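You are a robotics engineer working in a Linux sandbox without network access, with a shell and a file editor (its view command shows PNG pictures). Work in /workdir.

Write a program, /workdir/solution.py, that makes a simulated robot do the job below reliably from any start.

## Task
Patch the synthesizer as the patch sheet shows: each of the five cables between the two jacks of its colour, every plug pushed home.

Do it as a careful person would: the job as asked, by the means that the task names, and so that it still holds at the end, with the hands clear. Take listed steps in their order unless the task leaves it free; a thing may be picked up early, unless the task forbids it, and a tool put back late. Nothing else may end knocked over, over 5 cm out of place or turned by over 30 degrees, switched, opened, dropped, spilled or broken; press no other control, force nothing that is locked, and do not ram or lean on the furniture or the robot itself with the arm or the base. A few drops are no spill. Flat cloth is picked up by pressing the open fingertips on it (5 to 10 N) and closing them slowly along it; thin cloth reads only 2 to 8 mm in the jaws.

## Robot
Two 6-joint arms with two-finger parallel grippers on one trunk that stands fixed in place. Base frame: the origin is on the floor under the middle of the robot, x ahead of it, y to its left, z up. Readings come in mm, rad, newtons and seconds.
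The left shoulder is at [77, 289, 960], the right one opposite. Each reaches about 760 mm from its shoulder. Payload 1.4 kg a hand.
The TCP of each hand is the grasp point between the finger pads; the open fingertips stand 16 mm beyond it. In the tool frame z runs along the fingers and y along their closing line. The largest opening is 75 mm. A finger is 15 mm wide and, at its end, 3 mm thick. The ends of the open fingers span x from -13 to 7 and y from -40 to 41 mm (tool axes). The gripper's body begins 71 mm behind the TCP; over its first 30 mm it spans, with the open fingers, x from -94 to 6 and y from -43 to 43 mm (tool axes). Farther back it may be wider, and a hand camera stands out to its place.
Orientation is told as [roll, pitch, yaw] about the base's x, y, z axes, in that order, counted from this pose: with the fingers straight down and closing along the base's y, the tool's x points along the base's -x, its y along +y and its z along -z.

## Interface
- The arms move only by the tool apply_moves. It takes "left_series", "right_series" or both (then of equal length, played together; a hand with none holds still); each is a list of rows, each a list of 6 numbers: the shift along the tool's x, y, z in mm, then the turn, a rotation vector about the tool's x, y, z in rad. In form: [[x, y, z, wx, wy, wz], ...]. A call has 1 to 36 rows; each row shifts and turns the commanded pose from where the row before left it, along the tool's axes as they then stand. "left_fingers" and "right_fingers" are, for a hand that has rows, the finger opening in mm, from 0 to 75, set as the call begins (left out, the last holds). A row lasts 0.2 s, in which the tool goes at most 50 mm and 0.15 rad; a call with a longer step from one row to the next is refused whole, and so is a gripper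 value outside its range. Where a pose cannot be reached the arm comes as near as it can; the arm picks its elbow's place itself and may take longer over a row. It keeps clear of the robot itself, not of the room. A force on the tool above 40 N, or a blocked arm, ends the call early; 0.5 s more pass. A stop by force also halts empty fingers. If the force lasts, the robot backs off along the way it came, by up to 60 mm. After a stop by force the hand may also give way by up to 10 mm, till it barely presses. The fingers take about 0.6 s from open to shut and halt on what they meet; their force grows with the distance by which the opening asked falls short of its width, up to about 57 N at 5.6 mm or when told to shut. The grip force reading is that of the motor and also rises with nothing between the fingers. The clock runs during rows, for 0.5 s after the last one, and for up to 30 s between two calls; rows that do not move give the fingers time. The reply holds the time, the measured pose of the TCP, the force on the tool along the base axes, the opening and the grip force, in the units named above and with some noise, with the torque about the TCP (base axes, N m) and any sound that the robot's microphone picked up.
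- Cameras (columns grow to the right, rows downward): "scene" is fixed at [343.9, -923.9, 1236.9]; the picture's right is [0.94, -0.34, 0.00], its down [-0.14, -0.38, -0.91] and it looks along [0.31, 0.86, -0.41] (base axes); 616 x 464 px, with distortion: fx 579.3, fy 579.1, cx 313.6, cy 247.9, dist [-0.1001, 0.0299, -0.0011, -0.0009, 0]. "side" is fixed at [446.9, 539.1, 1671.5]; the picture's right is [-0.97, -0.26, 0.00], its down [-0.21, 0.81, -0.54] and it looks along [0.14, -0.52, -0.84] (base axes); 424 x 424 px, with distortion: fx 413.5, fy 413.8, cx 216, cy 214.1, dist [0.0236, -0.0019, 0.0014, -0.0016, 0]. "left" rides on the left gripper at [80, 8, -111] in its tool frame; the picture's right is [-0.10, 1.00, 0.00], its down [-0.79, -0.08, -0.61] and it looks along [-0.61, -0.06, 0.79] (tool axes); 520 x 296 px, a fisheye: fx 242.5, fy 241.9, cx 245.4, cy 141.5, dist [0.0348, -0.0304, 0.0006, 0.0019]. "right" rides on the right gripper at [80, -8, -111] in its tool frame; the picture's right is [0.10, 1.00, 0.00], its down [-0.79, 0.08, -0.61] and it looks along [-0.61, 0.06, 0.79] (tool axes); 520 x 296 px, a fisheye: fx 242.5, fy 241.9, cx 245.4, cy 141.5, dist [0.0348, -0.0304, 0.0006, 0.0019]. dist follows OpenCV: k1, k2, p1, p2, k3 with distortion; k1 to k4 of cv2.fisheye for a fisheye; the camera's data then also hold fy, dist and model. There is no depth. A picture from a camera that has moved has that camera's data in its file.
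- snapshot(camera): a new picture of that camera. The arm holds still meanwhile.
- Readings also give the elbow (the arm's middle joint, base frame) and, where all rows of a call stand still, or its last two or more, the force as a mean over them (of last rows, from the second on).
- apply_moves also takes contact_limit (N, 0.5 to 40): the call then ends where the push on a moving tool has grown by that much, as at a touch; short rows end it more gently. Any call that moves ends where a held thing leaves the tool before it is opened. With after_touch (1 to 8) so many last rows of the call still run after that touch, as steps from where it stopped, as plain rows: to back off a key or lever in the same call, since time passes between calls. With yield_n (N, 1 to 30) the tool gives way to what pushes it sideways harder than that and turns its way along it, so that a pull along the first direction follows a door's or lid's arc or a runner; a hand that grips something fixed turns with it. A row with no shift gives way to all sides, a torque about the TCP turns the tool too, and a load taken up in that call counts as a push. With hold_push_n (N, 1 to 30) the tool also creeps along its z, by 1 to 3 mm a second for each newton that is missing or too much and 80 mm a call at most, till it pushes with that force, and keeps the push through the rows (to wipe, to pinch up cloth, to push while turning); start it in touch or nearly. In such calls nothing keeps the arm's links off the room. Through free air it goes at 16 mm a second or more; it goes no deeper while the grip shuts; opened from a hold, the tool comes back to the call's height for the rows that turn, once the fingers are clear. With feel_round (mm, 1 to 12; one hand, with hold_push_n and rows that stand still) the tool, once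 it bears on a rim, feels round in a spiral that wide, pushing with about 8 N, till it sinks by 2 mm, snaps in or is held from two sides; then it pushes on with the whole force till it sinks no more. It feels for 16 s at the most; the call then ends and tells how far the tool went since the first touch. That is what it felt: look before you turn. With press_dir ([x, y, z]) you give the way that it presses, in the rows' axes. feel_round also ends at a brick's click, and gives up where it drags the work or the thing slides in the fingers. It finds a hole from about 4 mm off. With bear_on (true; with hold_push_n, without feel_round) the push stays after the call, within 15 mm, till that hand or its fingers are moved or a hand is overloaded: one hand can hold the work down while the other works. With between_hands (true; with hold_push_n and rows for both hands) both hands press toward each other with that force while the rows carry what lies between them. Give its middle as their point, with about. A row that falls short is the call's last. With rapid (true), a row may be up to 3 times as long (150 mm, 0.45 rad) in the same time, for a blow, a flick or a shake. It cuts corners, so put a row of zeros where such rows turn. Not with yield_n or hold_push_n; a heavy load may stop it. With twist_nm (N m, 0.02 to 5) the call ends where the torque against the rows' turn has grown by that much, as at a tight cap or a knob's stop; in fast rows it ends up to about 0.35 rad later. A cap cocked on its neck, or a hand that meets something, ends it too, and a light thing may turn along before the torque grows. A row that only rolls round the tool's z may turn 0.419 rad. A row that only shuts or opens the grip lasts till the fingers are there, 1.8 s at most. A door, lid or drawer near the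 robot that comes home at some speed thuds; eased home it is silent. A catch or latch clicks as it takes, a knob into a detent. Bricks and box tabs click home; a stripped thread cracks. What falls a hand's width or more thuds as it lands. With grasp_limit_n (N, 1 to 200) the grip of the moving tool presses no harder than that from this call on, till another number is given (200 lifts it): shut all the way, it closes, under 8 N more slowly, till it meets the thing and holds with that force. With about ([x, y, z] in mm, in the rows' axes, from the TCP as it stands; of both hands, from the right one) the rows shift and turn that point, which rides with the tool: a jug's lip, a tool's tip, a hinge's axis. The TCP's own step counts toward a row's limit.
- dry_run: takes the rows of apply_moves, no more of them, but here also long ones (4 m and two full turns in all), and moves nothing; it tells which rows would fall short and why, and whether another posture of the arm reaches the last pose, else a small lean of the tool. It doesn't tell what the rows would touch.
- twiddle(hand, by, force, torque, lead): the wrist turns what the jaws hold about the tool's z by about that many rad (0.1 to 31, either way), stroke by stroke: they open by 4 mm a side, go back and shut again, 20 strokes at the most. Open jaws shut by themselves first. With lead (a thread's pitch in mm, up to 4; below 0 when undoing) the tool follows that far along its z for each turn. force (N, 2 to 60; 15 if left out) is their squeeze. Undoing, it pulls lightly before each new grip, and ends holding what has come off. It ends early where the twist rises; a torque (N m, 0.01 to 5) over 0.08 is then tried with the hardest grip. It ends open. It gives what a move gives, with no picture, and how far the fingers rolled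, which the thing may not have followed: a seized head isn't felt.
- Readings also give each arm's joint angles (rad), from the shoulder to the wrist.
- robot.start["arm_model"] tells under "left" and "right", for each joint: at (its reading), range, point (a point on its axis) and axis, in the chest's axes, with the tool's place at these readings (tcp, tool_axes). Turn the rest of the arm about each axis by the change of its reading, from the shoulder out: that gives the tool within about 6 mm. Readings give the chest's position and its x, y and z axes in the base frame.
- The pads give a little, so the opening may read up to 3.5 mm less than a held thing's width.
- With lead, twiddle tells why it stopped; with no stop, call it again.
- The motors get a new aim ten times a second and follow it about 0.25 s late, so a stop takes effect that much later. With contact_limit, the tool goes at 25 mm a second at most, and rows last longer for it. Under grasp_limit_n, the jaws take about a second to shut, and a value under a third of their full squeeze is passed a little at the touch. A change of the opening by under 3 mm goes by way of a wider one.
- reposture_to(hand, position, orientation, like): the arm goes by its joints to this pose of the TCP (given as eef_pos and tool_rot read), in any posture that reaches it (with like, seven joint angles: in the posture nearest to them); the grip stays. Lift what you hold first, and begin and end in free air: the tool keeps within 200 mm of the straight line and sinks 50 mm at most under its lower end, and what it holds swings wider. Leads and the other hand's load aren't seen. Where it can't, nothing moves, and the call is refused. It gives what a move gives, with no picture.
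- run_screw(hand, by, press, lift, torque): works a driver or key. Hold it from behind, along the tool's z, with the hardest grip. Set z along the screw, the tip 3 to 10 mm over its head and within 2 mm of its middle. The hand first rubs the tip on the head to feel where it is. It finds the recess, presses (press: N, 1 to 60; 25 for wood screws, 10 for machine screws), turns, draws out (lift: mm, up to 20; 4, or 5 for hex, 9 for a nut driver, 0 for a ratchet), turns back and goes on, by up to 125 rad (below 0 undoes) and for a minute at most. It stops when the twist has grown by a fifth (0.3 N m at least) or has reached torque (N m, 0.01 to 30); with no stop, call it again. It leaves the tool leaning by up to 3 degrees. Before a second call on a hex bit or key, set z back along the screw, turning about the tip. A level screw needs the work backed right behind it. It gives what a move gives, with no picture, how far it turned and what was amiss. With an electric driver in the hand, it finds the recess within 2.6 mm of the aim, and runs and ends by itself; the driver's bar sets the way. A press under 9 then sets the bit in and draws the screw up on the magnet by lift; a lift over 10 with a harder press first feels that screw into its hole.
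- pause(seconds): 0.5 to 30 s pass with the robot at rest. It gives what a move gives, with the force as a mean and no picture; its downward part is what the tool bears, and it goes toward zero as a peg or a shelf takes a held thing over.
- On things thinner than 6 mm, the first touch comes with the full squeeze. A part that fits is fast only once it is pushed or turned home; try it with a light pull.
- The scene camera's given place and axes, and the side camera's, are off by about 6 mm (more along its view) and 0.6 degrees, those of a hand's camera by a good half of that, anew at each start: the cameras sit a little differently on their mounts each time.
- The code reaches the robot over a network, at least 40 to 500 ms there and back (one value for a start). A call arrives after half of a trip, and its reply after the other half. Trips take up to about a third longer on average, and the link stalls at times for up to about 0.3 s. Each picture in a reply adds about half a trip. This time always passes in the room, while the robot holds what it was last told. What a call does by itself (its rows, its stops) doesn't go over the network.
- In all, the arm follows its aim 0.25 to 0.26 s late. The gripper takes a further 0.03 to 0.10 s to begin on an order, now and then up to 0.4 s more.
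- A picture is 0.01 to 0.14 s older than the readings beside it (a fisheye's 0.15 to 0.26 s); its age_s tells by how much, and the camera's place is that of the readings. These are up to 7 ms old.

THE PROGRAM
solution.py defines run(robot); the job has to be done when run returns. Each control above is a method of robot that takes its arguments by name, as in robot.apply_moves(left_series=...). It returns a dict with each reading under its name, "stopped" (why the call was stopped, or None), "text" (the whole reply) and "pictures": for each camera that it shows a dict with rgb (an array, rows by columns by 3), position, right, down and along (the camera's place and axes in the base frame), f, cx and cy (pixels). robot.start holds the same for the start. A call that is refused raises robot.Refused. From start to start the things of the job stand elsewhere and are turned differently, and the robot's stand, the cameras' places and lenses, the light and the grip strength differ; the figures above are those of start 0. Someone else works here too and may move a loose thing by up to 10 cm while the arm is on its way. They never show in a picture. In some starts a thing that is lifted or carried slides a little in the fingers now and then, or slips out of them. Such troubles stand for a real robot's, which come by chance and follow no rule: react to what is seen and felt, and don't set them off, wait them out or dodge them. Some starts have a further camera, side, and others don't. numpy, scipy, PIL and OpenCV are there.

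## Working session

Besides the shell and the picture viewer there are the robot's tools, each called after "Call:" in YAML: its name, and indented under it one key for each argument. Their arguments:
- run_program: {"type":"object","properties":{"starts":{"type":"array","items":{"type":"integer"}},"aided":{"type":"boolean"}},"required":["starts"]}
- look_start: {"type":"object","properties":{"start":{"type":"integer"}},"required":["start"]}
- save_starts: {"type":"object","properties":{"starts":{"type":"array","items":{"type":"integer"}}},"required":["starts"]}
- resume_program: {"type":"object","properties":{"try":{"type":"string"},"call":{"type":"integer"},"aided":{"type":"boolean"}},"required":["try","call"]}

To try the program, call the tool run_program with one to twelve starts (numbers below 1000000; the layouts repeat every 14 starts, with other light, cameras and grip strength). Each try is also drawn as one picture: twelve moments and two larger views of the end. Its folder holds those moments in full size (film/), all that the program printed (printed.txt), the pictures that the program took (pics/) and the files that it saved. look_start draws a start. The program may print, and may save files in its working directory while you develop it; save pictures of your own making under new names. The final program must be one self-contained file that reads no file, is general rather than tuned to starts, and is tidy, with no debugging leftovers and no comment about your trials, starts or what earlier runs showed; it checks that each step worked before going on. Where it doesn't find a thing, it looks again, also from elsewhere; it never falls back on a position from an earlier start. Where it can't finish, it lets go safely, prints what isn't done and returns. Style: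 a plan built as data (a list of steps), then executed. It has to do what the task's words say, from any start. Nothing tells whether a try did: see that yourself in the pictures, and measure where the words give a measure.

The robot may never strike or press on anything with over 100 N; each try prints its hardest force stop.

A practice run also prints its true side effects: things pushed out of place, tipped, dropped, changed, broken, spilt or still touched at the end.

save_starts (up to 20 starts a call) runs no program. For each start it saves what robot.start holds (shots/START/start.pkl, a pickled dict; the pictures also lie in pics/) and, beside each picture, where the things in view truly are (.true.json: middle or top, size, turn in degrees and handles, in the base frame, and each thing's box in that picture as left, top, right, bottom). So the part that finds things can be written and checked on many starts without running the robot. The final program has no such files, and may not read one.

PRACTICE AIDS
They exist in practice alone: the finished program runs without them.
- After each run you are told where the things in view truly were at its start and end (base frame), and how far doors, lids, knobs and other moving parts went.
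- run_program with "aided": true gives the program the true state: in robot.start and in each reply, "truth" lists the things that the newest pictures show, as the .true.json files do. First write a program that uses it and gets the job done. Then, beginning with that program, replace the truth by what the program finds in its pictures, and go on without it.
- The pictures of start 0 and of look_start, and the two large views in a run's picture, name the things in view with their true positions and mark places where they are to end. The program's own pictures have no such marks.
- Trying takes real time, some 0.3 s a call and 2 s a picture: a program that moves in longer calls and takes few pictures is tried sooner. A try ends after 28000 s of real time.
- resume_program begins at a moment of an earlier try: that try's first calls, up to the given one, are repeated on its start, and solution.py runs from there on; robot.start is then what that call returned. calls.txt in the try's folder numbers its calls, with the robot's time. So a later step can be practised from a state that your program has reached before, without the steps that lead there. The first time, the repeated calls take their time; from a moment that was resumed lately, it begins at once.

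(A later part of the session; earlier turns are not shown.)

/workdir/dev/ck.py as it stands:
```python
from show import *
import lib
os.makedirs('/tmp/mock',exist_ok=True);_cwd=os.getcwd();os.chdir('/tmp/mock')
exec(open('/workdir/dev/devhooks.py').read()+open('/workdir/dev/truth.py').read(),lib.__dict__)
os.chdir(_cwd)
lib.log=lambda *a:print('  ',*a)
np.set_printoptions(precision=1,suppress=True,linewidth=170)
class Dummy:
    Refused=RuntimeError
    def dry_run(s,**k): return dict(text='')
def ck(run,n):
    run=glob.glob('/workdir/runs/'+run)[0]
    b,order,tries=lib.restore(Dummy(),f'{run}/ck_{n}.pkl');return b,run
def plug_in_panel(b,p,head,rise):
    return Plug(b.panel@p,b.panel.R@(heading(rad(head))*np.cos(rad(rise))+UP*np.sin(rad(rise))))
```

```bash
cd /workdir; cat src/d_world.py
```

```text
# ---------------------------------------------------------------- the room

PIN, BODY, RELIEF = 14., 24., 10.
MIDDLE, PLUG_LENGTH = PIN + BODY / 2, PIN + BODY + RELIEF
PLUG_RADIUS, PIN_RADIUS, CABLE_RADIUS = 6., 1.75, 2.
HOME, ENTERED = -13.5, -8.  # the heights of a pin's tip over the panel: pushed home, and just standing by itself

# Boxes in the panel frame; then the robot's own trunk in the base frame.
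CASE = np.array([[-75., -172., -PANEL_HEIGHT], [79., 172., 3.]])
KNOBS = np.array([[42., -132., 0.], [68., 132., 17.]])
MAT = np.array([[-95., -392., -200.], [260., 392., -PANEL_HEIGHT]])
TABLE = np.array([[-155., -900., -200.], [900., 900., -PANEL_HEIGHT - 9]])
BEYOND_MAT = np.array([[[270., -600., -60.], [600., 600., 200.]], [[230., 410., -60.], [600., 700., 50.]],
                       [[230., -700., -60.], [600., -410., 50.]]])
TRUNK = np.array([[[-150., -432., 795.], [172., 432., 860.]], [[10., 255., 860.], [110., 345., 1000.]],
                  [[10., -345., 860.], [110., -255., 1000.]]])


def box_distance(points, box):
    off = np.maximum(box[0] - points, points - box[1])
    return norm(np.maximum(off, 0)) + np.minimum(off.max(-1), 0)


def box_crossed(box, start, ends):
    """Whether the line from the start to each end passes through the box."""
    way = np.where(abs(ends - start) < 1e-9, 1e-9, ends - start)
    crossings = np.array([(corner - start) / way for corner in box])
    enter, leave = crossings.min(0).max(-1), crossings.max(0).min(-1)
    return (enter < leave) & (enter < 1) & (leave > 0)


def screened(panel, eye, points):
    """Whether the synthesizer or the robot's trunk stands between the eye and each point."""
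    return (box_crossed(CASE + [[-1, -1, 0], [1, 1, -4]], panel.inv() @ eye, panel.inv() @ points)
            | box_crossed(TRUNK[0], eye, points))


def seated_box(jack):
    return jack_place(jack) + np.array([[-6.5, -6.5, 0], [6.5, 6.5, BODY + RELIEF / 2]])


def loop_box(jack):
    """The room that the cable of a seated plug takes."""
    return jack_place(jack) + np.array([[-25., -35., -200.], [100., 35., 165.]])


@functools.lru_cache(maxsize=200)
def hand_shape(hand, opening):
    """Points that span the hand (tool frame), their radii, and which of them are fingertips."""
    fingers = np.concatenate([finger_corners(side, opening) for side in (-1, 1)], 1)
    fingers = np.concatenate([fingers, np.linspace(fingers[0], fingers[1], 5)[1:-1], fingers[1:3].mean(0)[None]])
    fingers = fingers.reshape(-1, 3)
    body = list(itertools.product((-94, -44, 6), (-43, 0, 43), (-71, -101)))
    stick = np.linspace([80, 8 if hand == "left" else -8, -121], [0, 0, -121], 5)
    wrist = [[-44, 0, z] for z in (-130, -165, -200)]
    points = np.concatenate([fingers, body, stick, wrist])
    radii = np.r_[np.zeros(len(fingers) + len(body)), 15, [6] * 4, 30, 34, 38]
    return points, radii, points[:, 2] > -30


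def arm_shape(arm, q, opening):
    """Balls that cover the whole arm in the base frame, from the shoulder out."""
    tool, joints = forward(arm.hand, sagged(q, arm.errors))
    tool, joints = tool.shifted(arm.shift), joints + np.outer([0, .5, 1, 1], arm.shift)
    points, radii, _ = hand_shape(arm.hand, round(opening))
    links = np.concatenate([np.linspace(a, b, 6) for a, b in zip(joints[:-1], joints[1:])])
    return np.concatenate([links, tool @ points]), np.r_[[42] * len(links), radii + 4]


def in_open_view(lens, pixels, margin):
    """Whether these pixels of a hand's camera lie inside its picture and clear of its own narrow fingers."""
    u, v = pixels[..., 0] - lens.c[0], pixels[..., 1] - lens.c[1]
    inside = (v > margin - lens.c[1]) & (np.hypot(u, v) < lens.f[0] - margin) & (v < lens.c[1] - margin)
    return inside & (v < -32 - margin + np.maximum(abs(u) - 30, 0) * 1.2)


class Bench:
    """What is known about the workplace, and the means to look and to travel in it."""

    def __init__(self, robot):
        self.robot, self.ear = robot, Ear()
        self.arms = {hand: Arm(robot, hand, self.ear, self.make_way) for hand in HANDS}
        self.fixed = [name for name in robot.start["pictures"] if name not in HANDS]
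        self.face = Face()
        self.greys = {name: [] for name in robot.start["pictures"]}  # the mat's colour in each camera's pictures
        self.panel, self.calibrated = None, False
        self.hints = []  # postures from which the panel seemed to stand elsewhere, and where
        self.seated = {}  # the colour in each jack that holds a plug
        self.holder = None  # the arm that holds a plug or a cable
        self.trail = []  # the way along which it has carried that

    def other(self, arm):
        return self.arms[HANDS[arm.hand == "left"]]

    @property
    def mat(self):
        return self.panel.p[2] - PANEL_HEIGHT

    # -- looking

    def picture(self, name):
        """A new picture, a hand's posed by its arm."""
        view = View(name, self.ear.listen(self.robot.snapshot(camera=name))["pictures"][name])
        if name in HANDS:
            view.pose = self.arms[name].pose @ self.arms[name].camera
        for arm in self.arms.values():
            view.hide_hand(arm.pose, arm.opening, 6 if arm.hand == name else 4)
        dump(view, self)  # DEV
        if self.panel:
            self.balance(view)
        return view

    def in_sight(self, view, points):
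        return (view.sample(view.clear, view.project(points)) > 0) & ~screened(self.panel, view.pose.p, points)

    def balance(self, view):
        """Take the camera's colour cast out of a picture: the mat is grey."""
        points, greys = self.panel @ plane_grid(*MAT.T[:2], 10, -PANEL_HEIGHT), self.greys[view.name]
        rgb = view.sample(view.rgb, view.project(points))[self.in_sight(view, points)] + 1.
        if len(rgb) > 150:
            greys.append(np.median(rgb / rgb[:, 1:2], 0))
        view.grey, view.colours = np.median(greys or [view.grey], 0), {}

    def search_panel(self, view):
        """Look for the panel all over the picture: its pose in the base frame, or None."""
        middle = Pose([480, 0, SHOULDER["left"][2] - 170])
        turns = rad(np.arange(-90, 91, 5))
        _, pose = self.face.search(view, middle.inv() @ view.pose, 320, turns, (.84, .92, 1, 1.09, 1.2), 4.)
        _, pose = self.face.search(view, pose, 30, rad(np.arange(-4, 5, 2)), (.96, 1, 1.04))
        found = self.face.register(view, pose, (25, .02 if view.name in self.fixed else .1))
        log("search", view.name, found and len(found[2]))  # DEV
        if found is None or len(found[2]) < 8:
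            return None
        panel = view.pose @ found[0].inv()
        return Pose(panel.p, rot([0, 0, azimuth(panel.R[:, 0])]))

    def find_panel(self, views):
        for view in itertools.chain(views, map(self.picture, HANDS)):
            self.panel = self.search_panel(view)
            if self.panel:
                return
        raise Trouble("the synthesizer is not in sight")

    def look(self, arm):
        """A hand's picture, posed by the panel if that is in view. It shows also if the synthesizer has been moved."""
        view = self.picture(arm.hand)
        guess, found = self.panel.inv() @ view.pose, None

        def drift():
            """Where the picture puts the panel, against where it is thought to be: along the table, and otherwise."""
            d = (view.pose @ found[0].inv()).minus(self.panel)
            return max(norm(d[:2]), 150 * abs(d[5])), max(abs(d[2]), 150 * norm(d[3:5]))

        if self.calibrated:
            found = self.face.register(view, guess, (3, .02))
        if found is None or max(drift()) > 5:
            found = None
            if in_open_view(view, view.project(self.panel @ JACK_PLACES), 10).sum() > 5:
                margin, turns, scales = (120, range(-30, 31, 3), [1]) if self.calibrated else (60, range(-12, 13, 3), (.9, 1, 1.1))
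                _, guess = self.face.search(view, guess, margin, rad(turns), scales)
                found = self.face.register(view, guess, (15, .1), (16, 10, 6, 3, 3))
            if found and self.calibrated and max(drift()) > 5:
                log("DRIFT", drift(), len(found[2]))  # DEV
                if len(found[2]) < 12 or drift()[1] > 9:
                    return view
                if drift()[0] > 5:
                    self.suspect_move(arm, view.pose @ found[0].inv(), drift()[0] > 20 and len(found[2]) > 15)
        log("look", arm.hand, found and (len(found[2]), (view.pose @ found[0].inv()).minus(self.panel) * [1, 1, 1, 57.3, 57.3, 57.3]))  # DEV
        if found:
            seen, info, points = found
            if self.calibrated and drift()[0] > 12:
                return view
            if drift()[0] < 3.5:
                self.hints = []
            view.pose, view.doubt = self.panel @ seen, max(.6, 12 / (len(points) + 3))
            if len(points) >= (30 if self.face.learnt else 10) and not self.seated and not self.holder:
                self.face.learn(view, seen)
            if len(points) >= 10 and not self.hints:
                arm.add_sighting(self.panel, seen, info)
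        return view

    def suspect_move(self, arm, place, plain):
        """Take the synthesizer to stand at this new place if that is plain, or once three postures agree on it."""
        self.hints = [(q, hint) for q, hint in self.hints
                      if norm(q - arm.q) > .3 and norm(hint.minus(place) * [1, 1, 0, 0, 0, 150]) < 6] + [(arm.q, place)]
        if plain or len(self.hints) > 2:
            log("MOVED", place.minus(self.panel))  # DEV
            self.panel, self.hints = Pose([*place.p[:2], self.panel.p[2]], rot([0, 0, azimuth(place.R[:, 0])])), []

    def settle_frames(self):
        """Fit the panel's place together with both arms' errors."""
        arms, n = list(self.arms.values()), len(ARM_SPREAD)

        def drift(z):
            return self.panel.nudged(np.r_[20 * z[:3], 0, 0, .04 * z[3]]) @ self.panel.inv()

        def misfit(z):
            return np.concatenate([z[:4]] + [arm.misfit(z[4 + i * n:4 + (i + 1) * n] * ARM_SPREAD, drift(z))
                                             for i, arm in enumerate(arms)])

        start = np.concatenate([np.zeros(4)] + [arm.errors / ARM_SPREAD for arm in arms])
        z = least_squares(misfit, start, loss="soft_l1", f_scale=2, max_nfev=15).x
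        log("rms", np.std(misfit(z)))  # DEV
        shift = drift(z)
        for i, arm in enumerate(arms):
            arm.believe(z[4 + i * n:4 + (i + 1) * n] * ARM_SPREAD)
            for sighting in arm.sightings:
                sighting[2] = shift @ sighting[2]
            log("errors", arm.hand, np.degrees(arm.errors[:6]), arm.errors[6:9], np.degrees(arm.errors[9:15]), arm.errors[15:], arm.shift)  # DEV
        self.panel, self.calibrated = shift @ self.panel, True
        log("panel", self.panel.p, np.degrees(azimuth(self.panel.R[:, 0])), "TRUE", true_panel(self) and true_panel(self).p)  # DEV

    # -- room to move

    def clearance(self, arm, pose, opening):
        """How far the fingertips stay from the things on the table, and the rest of the hand from the table too."""
        points, radii, tips = hand_shape(arm.hand, round(opening))
        local = self.panel.inv() @ pose @ points
        boxes = np.array([MAT, TABLE, CASE, KNOBS, *BEYOND_MAT, *map(seated_box, self.seated)])
        gaps = box_distance(local[:, None], boxes.swapaxes(0, 1))
        return gaps[tips, 2:].min(), (gaps.min(1) - radii)[~tips].min()

    def off_loops(self, arm, pose, opening):
        """How far the hand stays from the cables that stand up from the panel."""
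        points, radii, _ = hand_shape(arm.hand, round(opening))
        local = self.panel.inv() @ pose @ points
        return min([(box_distance(local, loop_box(jack)) - radii).min() for jack in self.seated], default=99.)

    def off_trunk(self, arm, q, opening):
        balls, radii = (part[9:] for part in arm_shape(arm, q, opening))
        return (box_distance(balls[:, None], TRUNK.swapaxes(0, 1)).min(1) - radii).min()

    def off_other_arm(self, arm, q, opening):
        other = self.other(arm)
        (mine, r), (theirs, s) = arm_shape(arm, q, opening), arm_shape(other, other.q, other.opening)
        r, s = (radii + 10 * (radii > 30) for radii in (r, s))  # the wrist's motors stand out
        return (cdist(mine, theirs) - r[:, None] - s).min()

    def can_take(self, arm, pose, opening, spare=3., margin=.03):
        """Whether the arm reaches this pose clear of the trunk."""
        q = arm.joints(pose, spare, margin)
        return q is not None and self.off_trunk(arm, q, opening) > 4

    def raised(self, arm, pose, height, opening):
        """A pose so much higher, pitched up or drawn in as far as the arm needs it."""
        outward = heading(azimuth(pose.p - SHOULDER[arm.hand]))
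        for pitch, back in itertools.product((0, .15, .3, .5, .8), (0, 30, -30, 60, 100)):
            tried = Pose(pose.p + height * UP - back * outward, rot(pitch * np.cross(outward, UP)) @ pose.R)
            if self.can_take(arm, tried, opening):
                return tried
        return pose

    def route(self, arm, target, opening, load=None):
        """Poses that lead to the target clear of everything: straight, by the joints, over the top or round the front."""
        start = arm.aim

        def by_joints(a, b):
            qa, qb = (inverse(arm.hand, pose)[0] for pose in (a, b))
            if qa is None or qb is None:
                return between(a, b)
            n = int(max(abs(qb - qa).max() / .08, len(between(a, b))))
            return [forward(arm.hand, q)[0] for q in np.linspace(qa, qb, n + 2)[1:]]

        def gaps(pose):
            points = self.panel.inv() @ pose @ np.array([[0, 0, 16], [0, 0, 16] if load is None else load])
            over_plugs = box_distance(points, CASE + [[0, 0, 0], [0, 0, 45 if self.seated else 15]]).min()
            return np.array([min(*self.clearance(arm, pose, opening), points[:, 2].min() + PANEL_HEIGHT),
                             over_plugs + 10, self.off_loops(arm, pose, opening) - 20])

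        def brushing(path):
            """How much too near the path comes to the standing cables; without end if it comes near anything else."""
            worst = 0.
            for pose in path[len(path) // 2:] + path[:len(path) // 2]:
                short = np.min([[25] * 3] + [g - 2 + .35 * norm(pose.p - p) for p, g in ends], 0) - gaps(pose)
                if short[:2].max() > 0:
                    return np.inf
                worst = max(worst, short[2])
            return worst

        def possible(pose):
            q = arm.joints(pose, 0.5, 0.01)
            return q is not None and self.off_trunk(arm, q, opening) >= 0 and self.off_other_arm(arm, q, opening) >= 12

        def legs(pose):
            """Ways out from an end of the route: their lengths, how much they brush, and their poses."""
            yield 0, 0, [pose]
            for rise, front in [(50, 0), (100, 0), (160, 0)] + [(15, 45), (15, 90), (70, 120), (240, 0)] * bool(self.seated):
                leg = between(pose, self.raised(arm, pose.shifted(-front * self.panel.R[:, 0]), rise, opening))
                if all(map(possible, leg)):
                    yield np.hypot(rise, front), brushing(leg), [pose] + leg

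        def paths():
            """The possible ones, by length and brushing; the middle of each is worked out only when its turn comes."""
            queue, count = [], itertools.count()
            for (length, worst, out), (more, other, back), middle in itertools.product(legs(start), legs(target), (between, by_joints)):
                base = (length + more) / 20
                heapq.heappush(queue, (base + max(worst, other), next(count), base, None, middle, out, back))
            while queue:
                cost, _, base, path, middle, out, back = heapq.heappop(queue)
                if cost == np.inf:
                    return
                if path is None:
                    path = middle(out[-1], back[-1])
                    heapq.heappush(queue, (max(cost, base + brushing(path)), next(count), base, path, middle, out, back))
                elif all(map(possible, path[len(path) // 2:] + path[:len(path) // 2])):
                    if cost - base > 10: log("brushing route", round(cost - base))  # DEV
                    yield out[1:] + path + back[-2::-1]

        ends = [(pose.p, gaps(pose)) for pose in (start, target)]
        return next((path for path in itertools.islice(paths(), 6 * possible(target)) if not arm.objection(path)), None)

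    def travel(self, arm, target, fingers=None, load=None):
        path = self.route(arm, target, arm.opening if fingers is None else fingers, load)
        if path is None:
            raise Trouble(f"the {arm.hand} arm finds no free way")
        if arm is self.holder:
            self.trail += path
            arm.follow(path, 22, rest=2)
        else:
            arm.play(path, fingers, rest=2)
        if norm(arm.reading.p - arm.command.p) > 25:
            arm.reset_command()
            raise Trouble(f"something holds the {arm.hand} arm back")

    def make_way(self, arm, poses):
        """Park the other arm if it is idle and stands in this one's way."""
        other, q = self.other(arm), arm.joints(poses[-1], -3, -.02)
        if other is not self.holder and q is not None and self.off_other_arm(arm, arm.q, 20) < 110:
            if self.off_other_arm(arm, q, 12) < 12 or "other arm" in arm.objection(poses):
                self.park(other)

    def park(self, arm):
        side = 1 if arm.hand == "left" else -1
        place = Pose([320, side * 460, self.panel.p[2] + 190], tool_axes(side * .4, 0))
        if norm(arm.pose.p - place.p) > 40:
            self.travel(arm, place)

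    # -- places to look from

    def viewpoints(self, arm, spot, worth):
        """Poses of this arm that show a spot, the best first.

        worth(eyes, jacks) rates the camera's places, given how many jacks each has in view.
        """
        outward, options = azimuth(spot - SHOULDER[arm.hand]), []
        places = np.array(list(itertools.product(range(-210, 121, 30), range(-210, 211, 30), (60, 100, 140, 190))), float)
        places += [spot[0], spot[1], self.panel.p[2]]
        over_case = box_distance(self.panel.inv() @ places * [1, 1, 0], CASE) < 40
        places = places[~over_case | (places[:, 2] > self.panel.p[2] + 80)]
        jacks, start = self.panel @ JACK_PLACES, self.panel.inv() @ spot
        screens = [CASE - [[0, 0, 0], [0, 0, 4]]] + [seated_box(jack) for jack in self.seated]
        screens = [box for box in screens if box_distance(start, box) > 0]
        for yaw, tilt in itertools.product(outward + rad(np.arange(-75, 76, 15)), rad([-15, 0, 15, 30, 45])):
            axes = tool_axes(yaw, tilt)
            eyes, turn = places + axes @ arm.camera.p, axes @ arm.camera.R
            seen = in_open_view(arm.lens, arm.lens.lens((spot - eyes) @ turn), 35)
            tools, eyes = places[seen], eyes[seen]
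            shown = in_open_view(arm.lens, arm.lens.lens((jacks - eyes[:, None]) @ turn), 15).sum(1)
            hidden = sum(box_crossed(box, start, self.panel.inv() @ eyes) for box in screens) + box_crossed(TRUNK[0], spot, eyes)
            values = worth(eyes, shown) * .2 ** hidden / norm(spot - SHOULDER[arm.hand]) ** 2
            options += [(values[i], Pose(tools[i], axes)) for i in np.flatnonzero(values > 0)]
        for value, pose in sorted(options, key=lambda option: -option[0]):
            if (self.off_loops(arm, pose, 10) > 15 and self.can_take(arm, pose, 10, 10, .1)
                    and min(self.clearance(arm, pose, 10)) > 35):
                yield value, pose

    def sees_past_holder(self, arm, camera, spot):
        """Whether the hand that holds a plug leaves the spot and enough of the panel in this camera's view."""
        points = np.vstack([spot, self.panel @ JACK_PLACES])
        lines = self.holder.pose.inv() @ np.linspace(points, camera.p, 60)
        shown = in_open_view(arm.lens, arm.lens.project(points, camera), 15) & ~inside_hand(lines, 12, 2).any(0)
        return shown[0] and shown.sum() > 5

    def view_from_best(self, arms, spot, worth):
        """Take one of these arms to the best place to look at the spot from, and look."""
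        options = heapq.merge(*[zip(self.viewpoints(arm, spot, worth), itertools.repeat(arm)) for arm in arms],
                              key=lambda option: -option[0][0])
        tries = 0
        for (_, pose), arm in options:
            if self.holder and not self.sees_past_holder(arm, pose @ arm.camera, spot):
                continue
            try:
                if not self.holder:
                    self.park(self.other(arm))
                if self.off_other_arm(arm, arm.joints(pose), 10) > 35:
                    self.travel(arm, pose, 0 if arm.opening > 12 else None)
                    return self.look(arm)
            except Trouble:
                tries += 1
                if tries > 10:
                    break
        return None

    def calibrate(self, arm):
        """Show the panel to the hand's camera from postures that differ as much as they can."""
        jacks, options, visited = self.panel @ JACK_PLACES, [], []
        for x, y, z, yaw, tilt in itertools.product(
                (-130, -80, -30, 20), range(-180, 181, 60), (85, 120), range(-80, 81, 40), (-5, 15, 35, 55)):
            pose = self.panel @ Pose([x, y, z], tool_axes(rad(yaw), rad(tilt)))
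            camera = pose @ arm.camera
            shown = in_open_view(arm.lens, arm.lens.project(jacks, camera), 22)
            fineness = (shown * (camera.p[2] - jacks[:, 2]) / norm(jacks - camera.p) ** 2).sum()
            if (shown.sum() >= 9 and fineness > .018 and self.can_take(arm, pose, 12, 25, .17)
                    and min(self.clearance(arm, pose, 12)) > 45):
                options.append((pose, arm.joints(pose), shown.sum(), fineness))
        self.park(self.other(arm))
        while options and len(arm.sightings) < 5 and len(visited) < 9:
            if arm.sightings:
                options.sort(key=lambda o: min(norm(o[1] - q) for q in visited) * (o[2] * o[3]) ** .5)
            else:
                options.sort(key=lambda o: o[2] + 60 * o[3])
            pose, q, *_ = options.pop()
            path = self.route(arm, pose, 12)
            if path:
                visited.append(q)
                arm.play(path, 0, rest=2)
                self.look(arm)
        if len(arm.sightings) < 3:
            raise Trouble(f"the {arm.hand} camera cannot make out the panel")
```

```bash
cd /workdir; cat src/e_sight.py src/e_upright.py; cat dev/build.py dev/ed.py dev/mkhold.py dev/t65.py
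```

```text
# ---------------------------------------------------------------- seeing plugs

# The coloured parts of a plug along its axis: from, to, radius.
SECTIONS = ((PIN, PIN + BODY, PLUG_RADIUS), (PIN + BODY, PLUG_LENGTH, 3.1), (PLUG_LENGTH, PLUG_LENGTH + 7, CABLE_RADIUS))
# Where plugs are looked for (panel frame).
FARTHEST_LOOK = 460.
REACH = np.array([[-300., -640., -200.], [268., 640., 400.]])


class Plug:
    """The middle of a plug's body and the direction from there to its cable."""

    def __init__(self, middle, back):
        self.middle, self.back = np.array(middle, float), unit(back)
        self.tip = self.at(0)

    def at(self, distance):
        return self.middle + (distance - MIDDLE) * self.back

    def lowest(self):
        rim = PLUG_RADIUS * np.hypot(*self.back[:2])
        return min(self.tip[2] - PIN_RADIUS / 2, self.at(PIN)[2] - rim, self.at(PIN + BODY)[2] - rim)


def outside_plug(eye, rays, middles, backs, sections=SECTIONS):
    """By how much each ray misses each of these plugs (plugs by rays); below 0 where it hits."""
    tips = middles - MIDDLE * backs - eye
    cos = backs @ rays.T
    sin = np.sqrt(np.maximum(1 - cos * cos, 1e-6))
    across = abs(np.cross(backs, tips) @ rays.T) / sin
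    along = (cos * (tips @ rays.T) - (backs * tips).sum(1)[:, None]) / sin
    misses = []
    for start, end, radius in sections:
        bulge = abs(cos) * np.sqrt(np.maximum(radius ** 2 - across ** 2, 0))
        misses.append(np.maximum(across - radius, np.maximum(start * sin - along, along - end * sin) - bulge))
    return np.min(misses, 0)


class Window:
    """The pixels of a picture round a place, with how much each one tells about a plug of one colour."""

    def __init__(self, view, colour, panel, place, radius=42.):
        self.eye, self.doubt = view.pose.p, np.hypot(view.doubt, view.spread * norm(place - panel.p))
        distance = norm(place - self.eye)
        self.pixel = distance / view.f[0]
        centre, half = view.project(place), radius / self.pixel * 1.2
        stride = max(1, int(.9 / self.pixel))
        u, v = np.meshgrid(*[np.arange(max(0, int(c - half)), min(n, int(c + half)), stride)
                             for c, n in zip(centre, view.size)])
        u, v = u.ravel(), v.ravel()
        self.rays = view.rays(np.stack([u, v], -1))
        self.value = view.colour(colour)[v, u]
        others = cv2.dilate((view.cable_pixels() > (view.colour(colour) > .2)).astype(np.uint8), np.ones((3, 3)))
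        hidden = (view.clear[v, u] == 0) | (others[v, u] > 0) | screened(panel, self.eye, self.eye + distance * self.rays)
        self.weight = np.where(hidden, self.value > .5, 1.) * (self.rays @ unit(place - self.eye) > distance / np.hypot(distance, radius))
        self.shift = np.zeros(3)

    def cover(self, middles, backs, softness, pixels=np.s_[:]):
        miss = outside_plug(self.eye + self.shift, self.rays[pixels], middles, backs)
        return 1 / (1 + np.exp(np.clip(miss / max(softness, .4 * self.pixel), -30, 30)))

    def near(self, plug, reach):
        miss = outside_plug(self.eye + self.shift, self.rays, plug.middle[None], plug.back[None])[0]
        return np.flatnonzero((miss < reach) & (self.weight > 0))

    def agreement(self, plug):
        """The share of the plug's body that is in sight, how much of that has the colour, and how much round it."""
        arguments = (self.eye + self.shift, self.rays, plug.middle[None], plug.back[None])
        body, whole = outside_plug(*arguments, SECTIONS[:1])[0], outside_plug(*arguments)[0]
        inner = (body < -self.pixel / 2) & (self.weight > 0)
        rim = (whole > 1.2 * self.pixel) & (body < 3 + 1.2 * self.pixel) & (self.weight > 0)
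        stem = (whole < -self.pixel / 4) & (body > 2) & (self.weight > 0)
        in_sight = inner.sum() / max((body < -self.pixel / 2).sum(), 1)
        return np.array([in_sight] + [(self.value[part].sum() + 2 * usual) / (part.sum() + 2)
                                      for part, usual in ((inner, .5), (rim, .2), (stem, .7))])


def fit_plug(windows, plug, prior, softness=(2., 2., 1.2, 1.2, .6, .6, 0, 0, 0, 0)):
    """Move a plug till its outline matches all windows. prior(plug) gives further misfits, in sigmas."""
    steps, count = np.vstack([np.zeros(6), np.diag([.05] * 3 + [.003] * 3)]), len(windows)
    for window in windows:
        window.shift = np.zeros(3)
    for soft in softness:
        variants = [Plug(plug.middle + s[:3], plug.back + s[3:]) for s in steps]
        middles, backs = np.array([p.middle for p in variants]), np.array([p.back for p in variants])
        info, pull = np.diag([.01] * 3 + [4.] * 3 + [0.] * 3 * count), np.zeros(6 + 3 * count)

        def add(misfits, columns, signs):
            J = ((misfits[1:] - misfits[0]) / steps[1:].sum(1)[:, None])[signs[0]] * signs[1][:, None]
            info[np.ix_(columns, columns)] += J @ J.T
            pull[columns] -= J @ misfits[0]

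        add(np.array([prior(p) for p in variants]), np.arange(6), (np.arange(6), np.ones(6)))
        for i, window in enumerate(windows):
            pixels, own = window.near(plug, 4 * max(soft, window.pixel)), 6 + 3 * i + np.arange(3)
            add(window.cover(middles, backs, soft, pixels) - window.value[pixels], np.r_[:6, own],
                (np.r_[:6, :3], np.r_[np.ones(6), -np.ones(3)]))
            info[own, own] += window.doubt ** -2
            pull[own] -= window.shift / window.doubt ** 2
        step = np.linalg.solve(info, pull)
        step /= max(1, norm(step[:3]) / 4, norm(step[3:6]) / .25)
        plug = Plug(plug.middle + step[:3], plug.back + step[3:6])
        for i, window in enumerate(windows):
            window.shift = window.shift + step[6 + 3 * i:9 + 3 * i]
    plug.spread = np.linalg.inv(info)[:3, :3]
    return plug


def plug_evidence(windows, plug):
    """How well the windows bear a plug out: about 1 for each that shows it, below 0 for each that denies it."""
    total = 0.
    for window in windows:
        in_sight, inner, rim, stem = window.agreement(plug)
        strain = max(norm(window.shift) / window.doubt - 2, 0)
        total += min(1.5 * in_sight, 1) * min(1.35 / window.pixel, 1) ** 2 * max(1 - 3 * (1 - inner) - 1.5 * rim - .8 * (1 - stem) - .3 * strain, -1)
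    return total


def sphere_directions(count):
    z = np.linspace(-1, 1, count)
    turn = 2.39996 * np.arange(count)
    return np.stack([np.sqrt(1 - z * z) * np.cos(turn), np.sqrt(1 - z * z) * np.sin(turn), z], -1)


class Sight(Bench):
    """Finds plugs and cables in pictures."""

    def ground(self, point):
        """The height of what is under a point: the panel, the mat or the table."""
        local = (self.panel.inv() @ point)[:2]
        if box_distance(local, CASE[:, :2]) < 0:
            return self.panel.p[2]
        return self.panel.p[2] + (MAT if box_distance(local, MAT[:, :2]) < 5 else TABLE)[1, 2]

    def flat(self, plug):
        """How far a plug is from lying flat on the ground, in sigmas."""
        return np.array([(plug.middle[2] - PLUG_RADIUS - self.ground(plug.middle)) / .3, plug.back[2] / .005])

    def resting(self, plug):
        """A plug most likely touches the ground, and most likely lies flat."""
        height, slope = (plug.lowest() - self.ground(plug.middle)) / 1.2, plug.back[2] / .06
        return np.array([height / (1 + (height / 2) ** 2) ** .4, slope / (1 + (slope / 1.5) ** 2) ** .45])

    def thick_places(self, views, colour, top):
        """Places at which the pictures show this colour as thick as a plug's body."""
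        widths = [cv2.distanceTransform((v.colour(colour) > .45).astype(np.uint8), cv2.DIST_L2, 5) for v in views]
        widest = [cv2.dilate(w, np.ones((5, 5))) for w in widths]
        heights, found = self.mat + np.r_[PLUG_RADIUS, -60:top:3], []
        for view, width in zip(views, widths):
            ridge = cv2.GaussianBlur(width, (0, 0), 1.5)
            for pixel in np.argwhere((ridge == cv2.dilate(ridge, np.ones((7, 7)))) & (width > 1.3))[:, ::-1]:
                points = view.on_level(np.tile(pixel, (len(heights), 1)), heights)
                local = self.panel.inv() @ points
                score = .4 * (heights == heights[0]) - .002 * abs(heights - self.mat)
                for other, wide in zip(views, widest):
                    pixel_size = norm(points - other.pose.p) / other.f[0]
                    radius = (other.sample(wide, other.project(points)) - .5) * pixel_size
                    match = np.maximum(1 - (np.maximum(5.8 - radius, .8 * (radius - 5.8)) / (1.8 + pixel_size)) ** 2, -1)
                    counts = self.in_sight(other, points) & (norm(points - other.pose.p) < FARTHEST_LOOK) | (other is view)
                    score += np.where(counts, match, np.maximum(match, 0))
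                score[(box_distance(local, CASE) < 0) | (box_distance(local, REACH) > 0)
                      | ((local[:, 0] > CASE[0, 0]) & (heights < self.mat - 8))] = -9
                found += [(score.max(), points[score.argmax()]), (score[0], points[0])]
        places = []
        for score, point in sorted(found, key=lambda f: -f[0]):
            if score > .6 and all(norm(point - p) > 12 for p in places):
                places.append(point)
        return places

    def plug_at(self, views, colour, place):
        """The plug that fits the pictures best about this place, with the evidence for it."""
        windows = [Window(view, colour, self.panel, place) for view in views if norm(view.pose.p - place) < FARTHEST_LOOK]
        windows = [window for window in windows if window.weight.any()]
        backs = np.vstack([sphere_directions(140)[42:], [heading(a) for a in rad(np.arange(0, 360, 15))]])
        misfit = np.zeros(len(backs))
        for window in windows:
            pixels = np.flatnonzero(window.weight)[::3]
            cover = window.cover(np.tile(place, (len(backs), 1)), backs, 1.5, pixels)
            misfit += ((cover - window.value[pixels]) ** 2).sum(1) * window.pixel ** 2
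        back, level, fits = backs[misfit.argmin()], backs[-24:][misfit[-24:].argmin()], []
        starts = [(level, self.flat), (-level, self.flat), (back, self.resting), (back * [-1, -1, 1], self.resting)]
        for start, prior in starts + [(-back, self.resting)] * int(back[2] > .3):
            plug = fit_plug(windows, Plug(place, start), prior)
            evidence = plug_evidence(windows, plug)
            fits.append((evidence + .2 * (prior == self.flat), evidence, plug))
        return max(fits, key=lambda fit: fit[0])[1:]

    def loose_plugs(self, views, colour, top=130.):
        """The plugs of this colour that the pictures show outside the jacks, the surest first."""
        taken = [self.panel @ (jack_place(jack) + [0, 0, BODY / 2]) for jack in self.seated]
        found = []

        def try_at(place):
            if any(norm(place - p) < 14 for p in taken + [plug.middle for _, plug in found]):
                return None
            evidence, plug = self.plug_at(views, colour, place)
            log(f"    {colour} at {self.panel.inv() @ plug.middle} heading {np.degrees(azimuth(plug.back)):.0f} rise {np.degrees(np.arcsin(plug.back[2])):.0f} evidence {evidence:.2f}")  # DEV
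            found.extend([(evidence, plug)] * int(evidence > .5))
            return plug

        places = self.thick_places(views, colour, top)[:8]
        for place, plug in [(place, try_at(place)) for place in places]:
            if plug and len(found) + list(self.seated.values()).count(colour) < 2 and place[2] < self.mat + 10:
                for side in (-15, 15):  # two plugs side by side show as one
                    try_at(plug.middle + side * np.cross(plug.back, UP))
        plugs = []
        for evidence, plug in sorted(found, key=lambda f: -f[0]):
            plug.evidence = evidence
            if all(norm(plug.middle - p) > 11 for p in taken + [other.middle for other in plugs]):
                plugs.append(plug)
        return plugs[:2 - list(self.seated.values()).count(colour)]

    def clutter(self, views, plug):
        """Points round a plug at which the pictures show other plugs and cables."""
        steps = np.arange(-48., 49, 3)
        grid = np.array(list(itertools.product(steps, steps, (2, 6, 10, 15, 21, 28))))
        grid = (grid + [*plug.middle[:2], self.ground(plug.middle)]).reshape(len(steps), -1, 3)
        shown, denied = 0, False
        for view in views:
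            own = outside_plug(view.pose.p, unit(grid - view.pose.p).reshape(-1, 3), plug.middle[None], plug.back[None]) < 2.5
            seen = self.in_sight(view, grid) & ~own.reshape(grid.shape[:2])
            coloured = view.sample(cv2.dilate(view.cable_pixels(), np.ones((3, 3))), view.project(grid)) > 0
            shown, denied = shown + (seen & coloured), denied | (seen & ~coloured)
        return grid[(shown > 1) & ~denied]

    def cable_on_mat(self, views, colour, least):
        """Points along a cable where at least so many pictures show it on the mat, and its direction at each."""
        grid = self.panel @ plane_grid(*MAT.T[:2], 1.5, CABLE_RADIUS - PANEL_HEIGHT)
        shown, denied = np.zeros(grid.shape[:2]), np.zeros(grid.shape[:2])
        for view in views:
            seen = self.in_sight(view, grid) & (norm(grid - view.pose.p) < 450)
            value = view.sample(view.colour(colour), view.project(grid)) * seen
            shown += cv2.dilate(value, np.ones((3, 3))) > .35
            denied += cv2.erode(seen.astype(np.uint8), np.ones((7, 7))) * (cv2.dilate(value, np.ones((7, 7))) < .2)
        cloud, points, tangents = grid[(shown >= least) & (shown > 2 * denied)], [], []
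        for point in cloud[::3]:
            if all(norm(point - other) > 8 for other in points[-60:]):
                near = cloud[norm(cloud - point) < 9]
                if len(near) > 10:
                    spreads, axes = np.linalg.eigh(np.cov(near.T))
                    if spreads[2] > 2 * spreads[1]:
                        points.append(point + axes[:, 1] * ((near.mean(0) - point) @ axes[:, 1]))
                        tangents.append(axes[:, 2])
        return np.reshape(points, (-1, 3)), np.reshape(tangents, (-1, 3))


# ---------------------------------------------------------------- measuring an upright plug

class Outline:
    """A picture's part round an upright plug, redrawn to scale with the plug's axis along its columns."""

    RES, HALF = 0.25, 40.
    GRIP_RADIUS, SHAFT_RADIUS = 5.2, 1.5

    def __init__(self, view, colour, frame, expected):
        """The plug's expected pose, and all later ones, are given in this frame."""
        self.view, self.eye, centre = view, frame.inv() @ view.pose.p, expected @ [0, 0, PIN + 4]
        self.distance, self.along = norm(centre - self.eye), unit(centre - self.eye)
        self.across = unit(np.cross(self.along, expected.R[:, 2]))
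        self.up = np.cross(self.across, self.along)
        steps = np.arange(-self.HALF, self.HALF, self.RES)
        points = frame @ (centre + steps[None, :, None] * self.across + steps[:, None, None] * self.up)
        u, v = np.moveaxis(view.project(points).astype(np.float32), -1, 0)
        rgb = cv2.remap(view.rgb.astype(np.float32), u, v, cv2.INTER_CUBIC, borderMode=cv2.BORDER_REPLICATE)
        rgb = cv2.GaussianBlur(2 * rgb - rgb.mean(-1, keepdims=True), (0, 0), .55 * self.distance / view.f[0] / self.RES)
        slopes = [norm(np.gradient(rgb, self.RES, axis=axis)) for axis in (1, 0)]
        self.maps = np.dstack([cv2.remap(view.colour(colour), u, v, cv2.INTER_LINEAR)]
                              + [slope / (slope + 25) for slope in slopes]).astype(np.float32)

    def flat(self, points):
        way = points - self.eye
        return np.stack([way @ self.across, way @ self.up], -1) * (self.distance / (way @ self.along))[:, None]

    def terms(self, tips, backs):
        """For each of these plugs, how well the picture shows its colour, its sides, its lower edge and its pin."""
        base = self.flat(tips + PIN * backs)
        up = self.flat(tips + (PIN + 1) * backs) - base
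        across = unit(up) @ [[0, -1], [1, 0]]
        bulge = abs(self.along @ backs.mean(0)) / np.sqrt(1 - (self.along @ backs.mean(0)) ** 2)

        def read(r, s):
            r, s = np.broadcast_arrays(r, s)
            places = base[:, None] + r.reshape(-1, 1) * across[:, None] + s.reshape(-1, 1) * up[:, None]
            places = ((places + self.HALF) / self.RES).astype(np.float32)
            return np.moveaxis(cv2.remap(self.maps, places[..., 0], places[..., 1], cv2.INTER_LINEAR), -1, 0)

        radius, sides, heights = self.GRIP_RADIUS, np.array([[-1], [1]]), np.arange(1.5, 22, 2.)
        bounded = np.maximum(read(sides * (radius - 2.2), heights)[0] - read(sides * (radius + 2.2), heights)[0], 0)
        flanks = 2 * (read(sides * radius, heights)[1] * np.minimum(1.5 * bounded, 1)).mean(1)
        r = np.linspace(-4, 4, 7)
        rim = -bulge * np.sqrt(radius ** 2 - r ** 2)
        bounded = np.maximum(read(r, rim + 2.2)[0] - read(r, rim - 2.2)[0], 0)
        bottom = (read(r, rim)[2] * np.minimum(1.5 * bounded, 1)).mean(1)
        shaft = np.linspace(1 - PIN, rim.min() - 1.5, 7)
        pin = read(sides * self.SHAFT_RADIUS, shaft)[1].reshape(len(tips), 2, -1)
        colour = read(np.linspace(-3, 3, 4)[:, None], np.arange(1, 8, 2.))[0].mean(1) - read(r, rim - 3.5)[0].mean(1) / 2
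        return np.array([colour, flanks, bottom, np.sqrt(pin[:, 0] * pin[:, 1]).mean(1)])

    def score(self, tips, backs):
        return np.array([.6, 1., .7, .7]) @ self.terms(tips, backs)


def fit_upright(outlines, pose, pivot, spread):
    """The plug's pose that fits the outlines best, and for each whether it shows the plug there.

    The plug is shifted along and turned about the axes of its expected pose by about spread, round a
    point that lies pivot up its axis.
    """
    rng = np.random.default_rng(0)

    def plugs(z):
        shift, tilt = z[:, :3] * spread[:3], z[:, 3:] * spread[3:]
        backs = unit(np.c_[tilt, np.ones(len(z))])
        return pose @ (shift + pivot * (UP - backs)), backs @ pose.R.T

    z = 1.2 * rng.normal(size=(6000, 5))
    for kept in (200, 100, 60, 40, 30, 20, 20, 20):
        value = sum(outline.score(*plugs(z)) for outline in outlines) - .025 * (z * z).sum(1)
        best = z[np.argsort(-value)[:kept]]
        z = np.vstack([best, np.repeat(best, 1000 // kept, 0) + rng.multivariate_normal(
            np.zeros(5), .5 * np.cov(best.T), 1000 // kept * kept)])
    tip, back = plugs(best.mean(0)[None])
    across = unit(np.cross(back[0], pose.R[:, 0]))
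    found = Pose(tip[0], np.array([np.cross(across, back[0]), across, back[0]]).T)
    terms = [outline.terms(tip, back)[:, 0] for outline in outlines]
    log("   terms", *np.round(100 * np.array(terms)))  # DEV
    return found, [colour > .2 and flanks + bottom > .3 for colour, flanks, bottom, _ in terms]
import glob,sys,re
src=''.join(open(f).read() for f in sorted(glob.glob('/workdir/src/[a-z]_*.py')))
if sys.argv[1]=='final':
    src=''.join(l for l in src.splitlines(True) if not l.rstrip().endswith('# DEV'))
else:
    src+=open('/workdir/dev/devhooks.py').read()+open('/workdir/dev/truth.py').read()
    if sys.argv[1].endswith('.py'): src+=open(sys.argv[1]).read()
    elif sys.argv[1]=='dev' and len(sys.argv)>2:
        src+=f'\n_STOP[0]={sys.argv[2]}\n'
    elif sys.argv[1]=='resume':
        path=glob.glob(f'/workdir/runs/{sys.argv[2]}*/ck_{sys.argv[3]}.pkl')[0];n=int(sys.argv[4]) if len(sys.argv)>4 else 99
        src+=f'\ndef run(robot):\n    b,order,tries=restore(robot,{path!r})\n    _STOP[0]=sum(tries.values())+{n};_STOP[1]=9999\n    try: work(b,tries)\n    except Done: pass\n    b.free_hands()\n'
    src+='\n_run=run\ndef run(robot):\n    t0=time.process_time()\n    try: _run(Spy(robot))\n    except Done: pass\n    except Exception:\n        import traceback;log(traceback.format_exc());raise\n    finally: log("cpu",time.process_time()-t0)\n'
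compile(src,'solution','exec')
open('/workdir/solution.py','w').write(src)
W='/workdir/src/'
def sub(f,a,b):
    s=open(W+f).read(); assert s.count(a)==1,(f,s.count(a),a); open(W+f,'w').write(s.replace(a,b))
def swap(f,start,end,new):
    s=open(W+f).read(); i=s.index(start); j=s.index(end,i+1) if end else len(s); open(W+f,'w').write(s[:i]+new+s[j:])
from ck import *
import re
lib.log=lambda *a:None
num=lambda s:[float(x) for x in re.findall(r'-?\d+\.?\d*(?:e[-+]?\d+)?',s)]
out=[]
for run in sorted(glob.glob('/workdir/runs/'+sys.argv[1])):
    cks=sorted(glob.glob(run+'/ck_*.pkl'),key=lambda f:int(f.split('_')[-1][:-4]))
    b,_,_=lib.restore(Dummy(),cks[-1]);seq=None;k=0
    for l in open(run+'/log.txt'):
        m=re.match(r'\[pic (\d+) (\w+)',l)
        if m: pic=int(m.group(1))
        if l.startswith('=====') and 'into' in l: w=l.split();colour=w[2];jack=(w[-3],int(w[-1])-1);k=0;model=None
        if 'INHAND' in l and model is None or 'INHAND' in l and seq is None: model=num(l.split('model')[1])[:3]
        if l.startswith('grasp '): seq=None
        if l.startswith('mouth turn'): seq=dict(run=run,colour=colour,jack=jack,k=k,looks=[],ok=None);out.append(seq);k+=1
        if l.startswith('enter tip'): v=num(l[9:]);seq['ok']=v[2]<-4.8 and v[5]<8
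        if l.startswith('hold ['):
            v=load(run,pic);b.panel=Pose(*v.d['panel']);b.balance(v)
            f=b.face.register(v,b.panel.inv()@v.pose,(3,.02))
            if not f: continue
            lib._TRUTH['last']=v.d['truth'];holder=HANDS[v.name=='left'];tool=Pose(*v.d['arms'][holder]['pose'])
            T=[p for p,t in lib.true_plugs_now(b,colour) if norm(p.middle-tool.p)<35]
            n=num(l.split('[True')[0].split('[False')[0].split('[np.')[0]);pose=b.panel@f[0]
            seq['looks'].append(dict(pic=pic,pose=(pose.p,pose.R),grey=v.grey,tool=(tool.p,tool.R),truth=T and (T[0].tip,T[0].back),fit=n[:3],was=n[3:6],lean=n[6],side=n[7],panel=v.d['panel']))
    print(run,len(out),flush=True)
pickle.dump(out,open(sys.argv[2],'wb'))
from ck import *
S=pickle.load(open('hold20.pkl','rb'));ims=[]
for i,s in enumerate(S):
    L=s['looks']
    if len(L)<3 or not L[-1]['truth'] or s['k']>2: continue
    e=L[-1]['truth'][0]-Pose(*L[-1]['tool'])@np.array(L[-1]['fit'])
    if norm(e[:2])<3.2: continue
    print(i,s['run'][-2:],s['colour'],s['jack'],s['k'],s['ok'],e,[l['pic'] for l in L])
    for l in (L[0],L[1],L[-1]):
        v=load(s['run'],l['pic']);v.pose=Pose(*l['pose']);tool=Pose(*l['tool']);tip=tool@np.array(l['fit'])
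        c=np.round(v.project(tip+16*UP)).astype(int);K=5;h=24
        im=cv2.copyMakeBorder(v.rgb[...,::-1],40,40,40,40,0)[c[1]+40-h:c[1]+40+h,c[0]+40-h:c[0]+40+h]
        im=cv2.resize(im,None,fx=K,fy=K,interpolation=cv2.INTER_CUBIC)
        for p,col in ((tip,(0,0,255)),(l['truth'] and l['truth'][0],(0,255,0))):
            if len(p): cv2.circle(im,tuple(np.round((v.project(p)-c+h+.5)*K).astype(int).tolist()),2,col,-1)
        im=im[::-1,::-1].copy();cv2.putText(im,f"{i} p{l['pic']}",(3,14),0,.5,(0,255,255));ims.append(im)
mont(ims[:36],6,1)
```

```bash
cd /workdir/dev; sed -i "/if 'INHAND' in l and model is None/d" mkhold.py; (time python mkhold.py '020_*' hold20.pkl) 2>&1 | tail -5; python t65.py
```

```text
/workdir/runs/020_start54 203

real	5m23.612s
user	5m14.804s
sys	0m11.026s
15 29 green ('IN', 3) 0 False [ 1.3 -2.9  0.4] [60, 61, 62]
16 29 green ('IN', 3) 1 False [-3.4 -0.6  0.8] [63, 64, 65, 66, 67]
17 29 green ('IN', 3) 2 True [-1.6 -3.1  1.3] [68, 69, 70, 71]
45 30 red ('IN', 2) 2 False [-3.3  1.2  0.2] [139, 140, 141, 142, 143]
51 30 red ('IN', 2) 2 False [-1.9  3.5  0.8] [167, 168, 169]
72 34 purple ('IN', 5) 1 False [ 2.1 -3.4  0.3] [77, 78, 79]
79 34 yellow ('IN', 0) 1 False [ 2.5  2.5 -1.1] [113, 114, 115, 116]
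119 37 purple ('OUT', 2) 1 True [-3.  -1.6  1.7] [116, 117, 118, 119]
122 37 yellow ('IN', 0) 0 False [3.4 2.2 0.7] [140, 141, 142, 143, 144]
124 37 yellow ('IN', 0) 2 True [ 1.8  4.1 -0.2] [150, 151, 152, 153]
132 38 purple ('IN', 5) 0 None [16.5  0.5 -0.1] [80, 81, 82]
133 38 purple ('IN', 5) 1 False [ 7.3 -4.8 -1.6] [83, 84, 85, 86]
134 38 purple ('IN', 5) 2 False [ 9.9 -2.7  0.1] [87, 88, 89]
138 38 purple ('IN', 5) 0 True [-1.2 11.1 21.5] [102, 103, 104]
154 39 green ('IN', 3) 0 False [-0.6 -4.6  0.4] [57, 58, 59]
155 39 green ('IN', 3) 1 False [-3.4 -4.   0.8] [60, 61, 62]
156 39 green ('IN', 3) 2 False [-3.1 -4.9  1.3] [63, 64, 65, 66, 67]
161 39 purple ('IN', 5) 0 False [-3.9 -0.8  1.5] [92, 93, 94]
162 39 purple ('IN', 5) 1 False [-4.1 -2.4 -0.7] [95, 96, 97, 98]
168 39 purple ('OUT', 2) 0 False [-3.9 -2.5  2. ] [132, 133, 134]
189 54 green ('IN', 3) 0 False [ 2.7 -2.6 -0.1] [79, 80, 81, 82, 83]
191 54 green ('IN', 3) 2 True [ 1.2 -3.6  0.5] [87, 88, 89]
192 54 purple ('IN', 5) 0 None [ 3.5  0.3 -1.3] [103, 104, 105, 106]
194 54 purple ('IN', 5) 0 False [ 1.4 -5.2 -0.6] [121, 122, 123, 124, 125]
195 54 purple ('IN', 5) 1 False [ 1.6 -3.8 -1.6] [126, 127, 128, 129, 130]
196 54 purple ('IN', 5) 2 False [ 0.5 -4.1  0.1] [131, 132, 133]
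200 54 purple ('IN', 5) 0 False [ 1.9 -4.6 -1.5] [154, 155, 156, 157]
201 54 purple ('IN', 5) 1 False [ 1.8 -3.1 -0.6] [158, 159, 160, 161]
```

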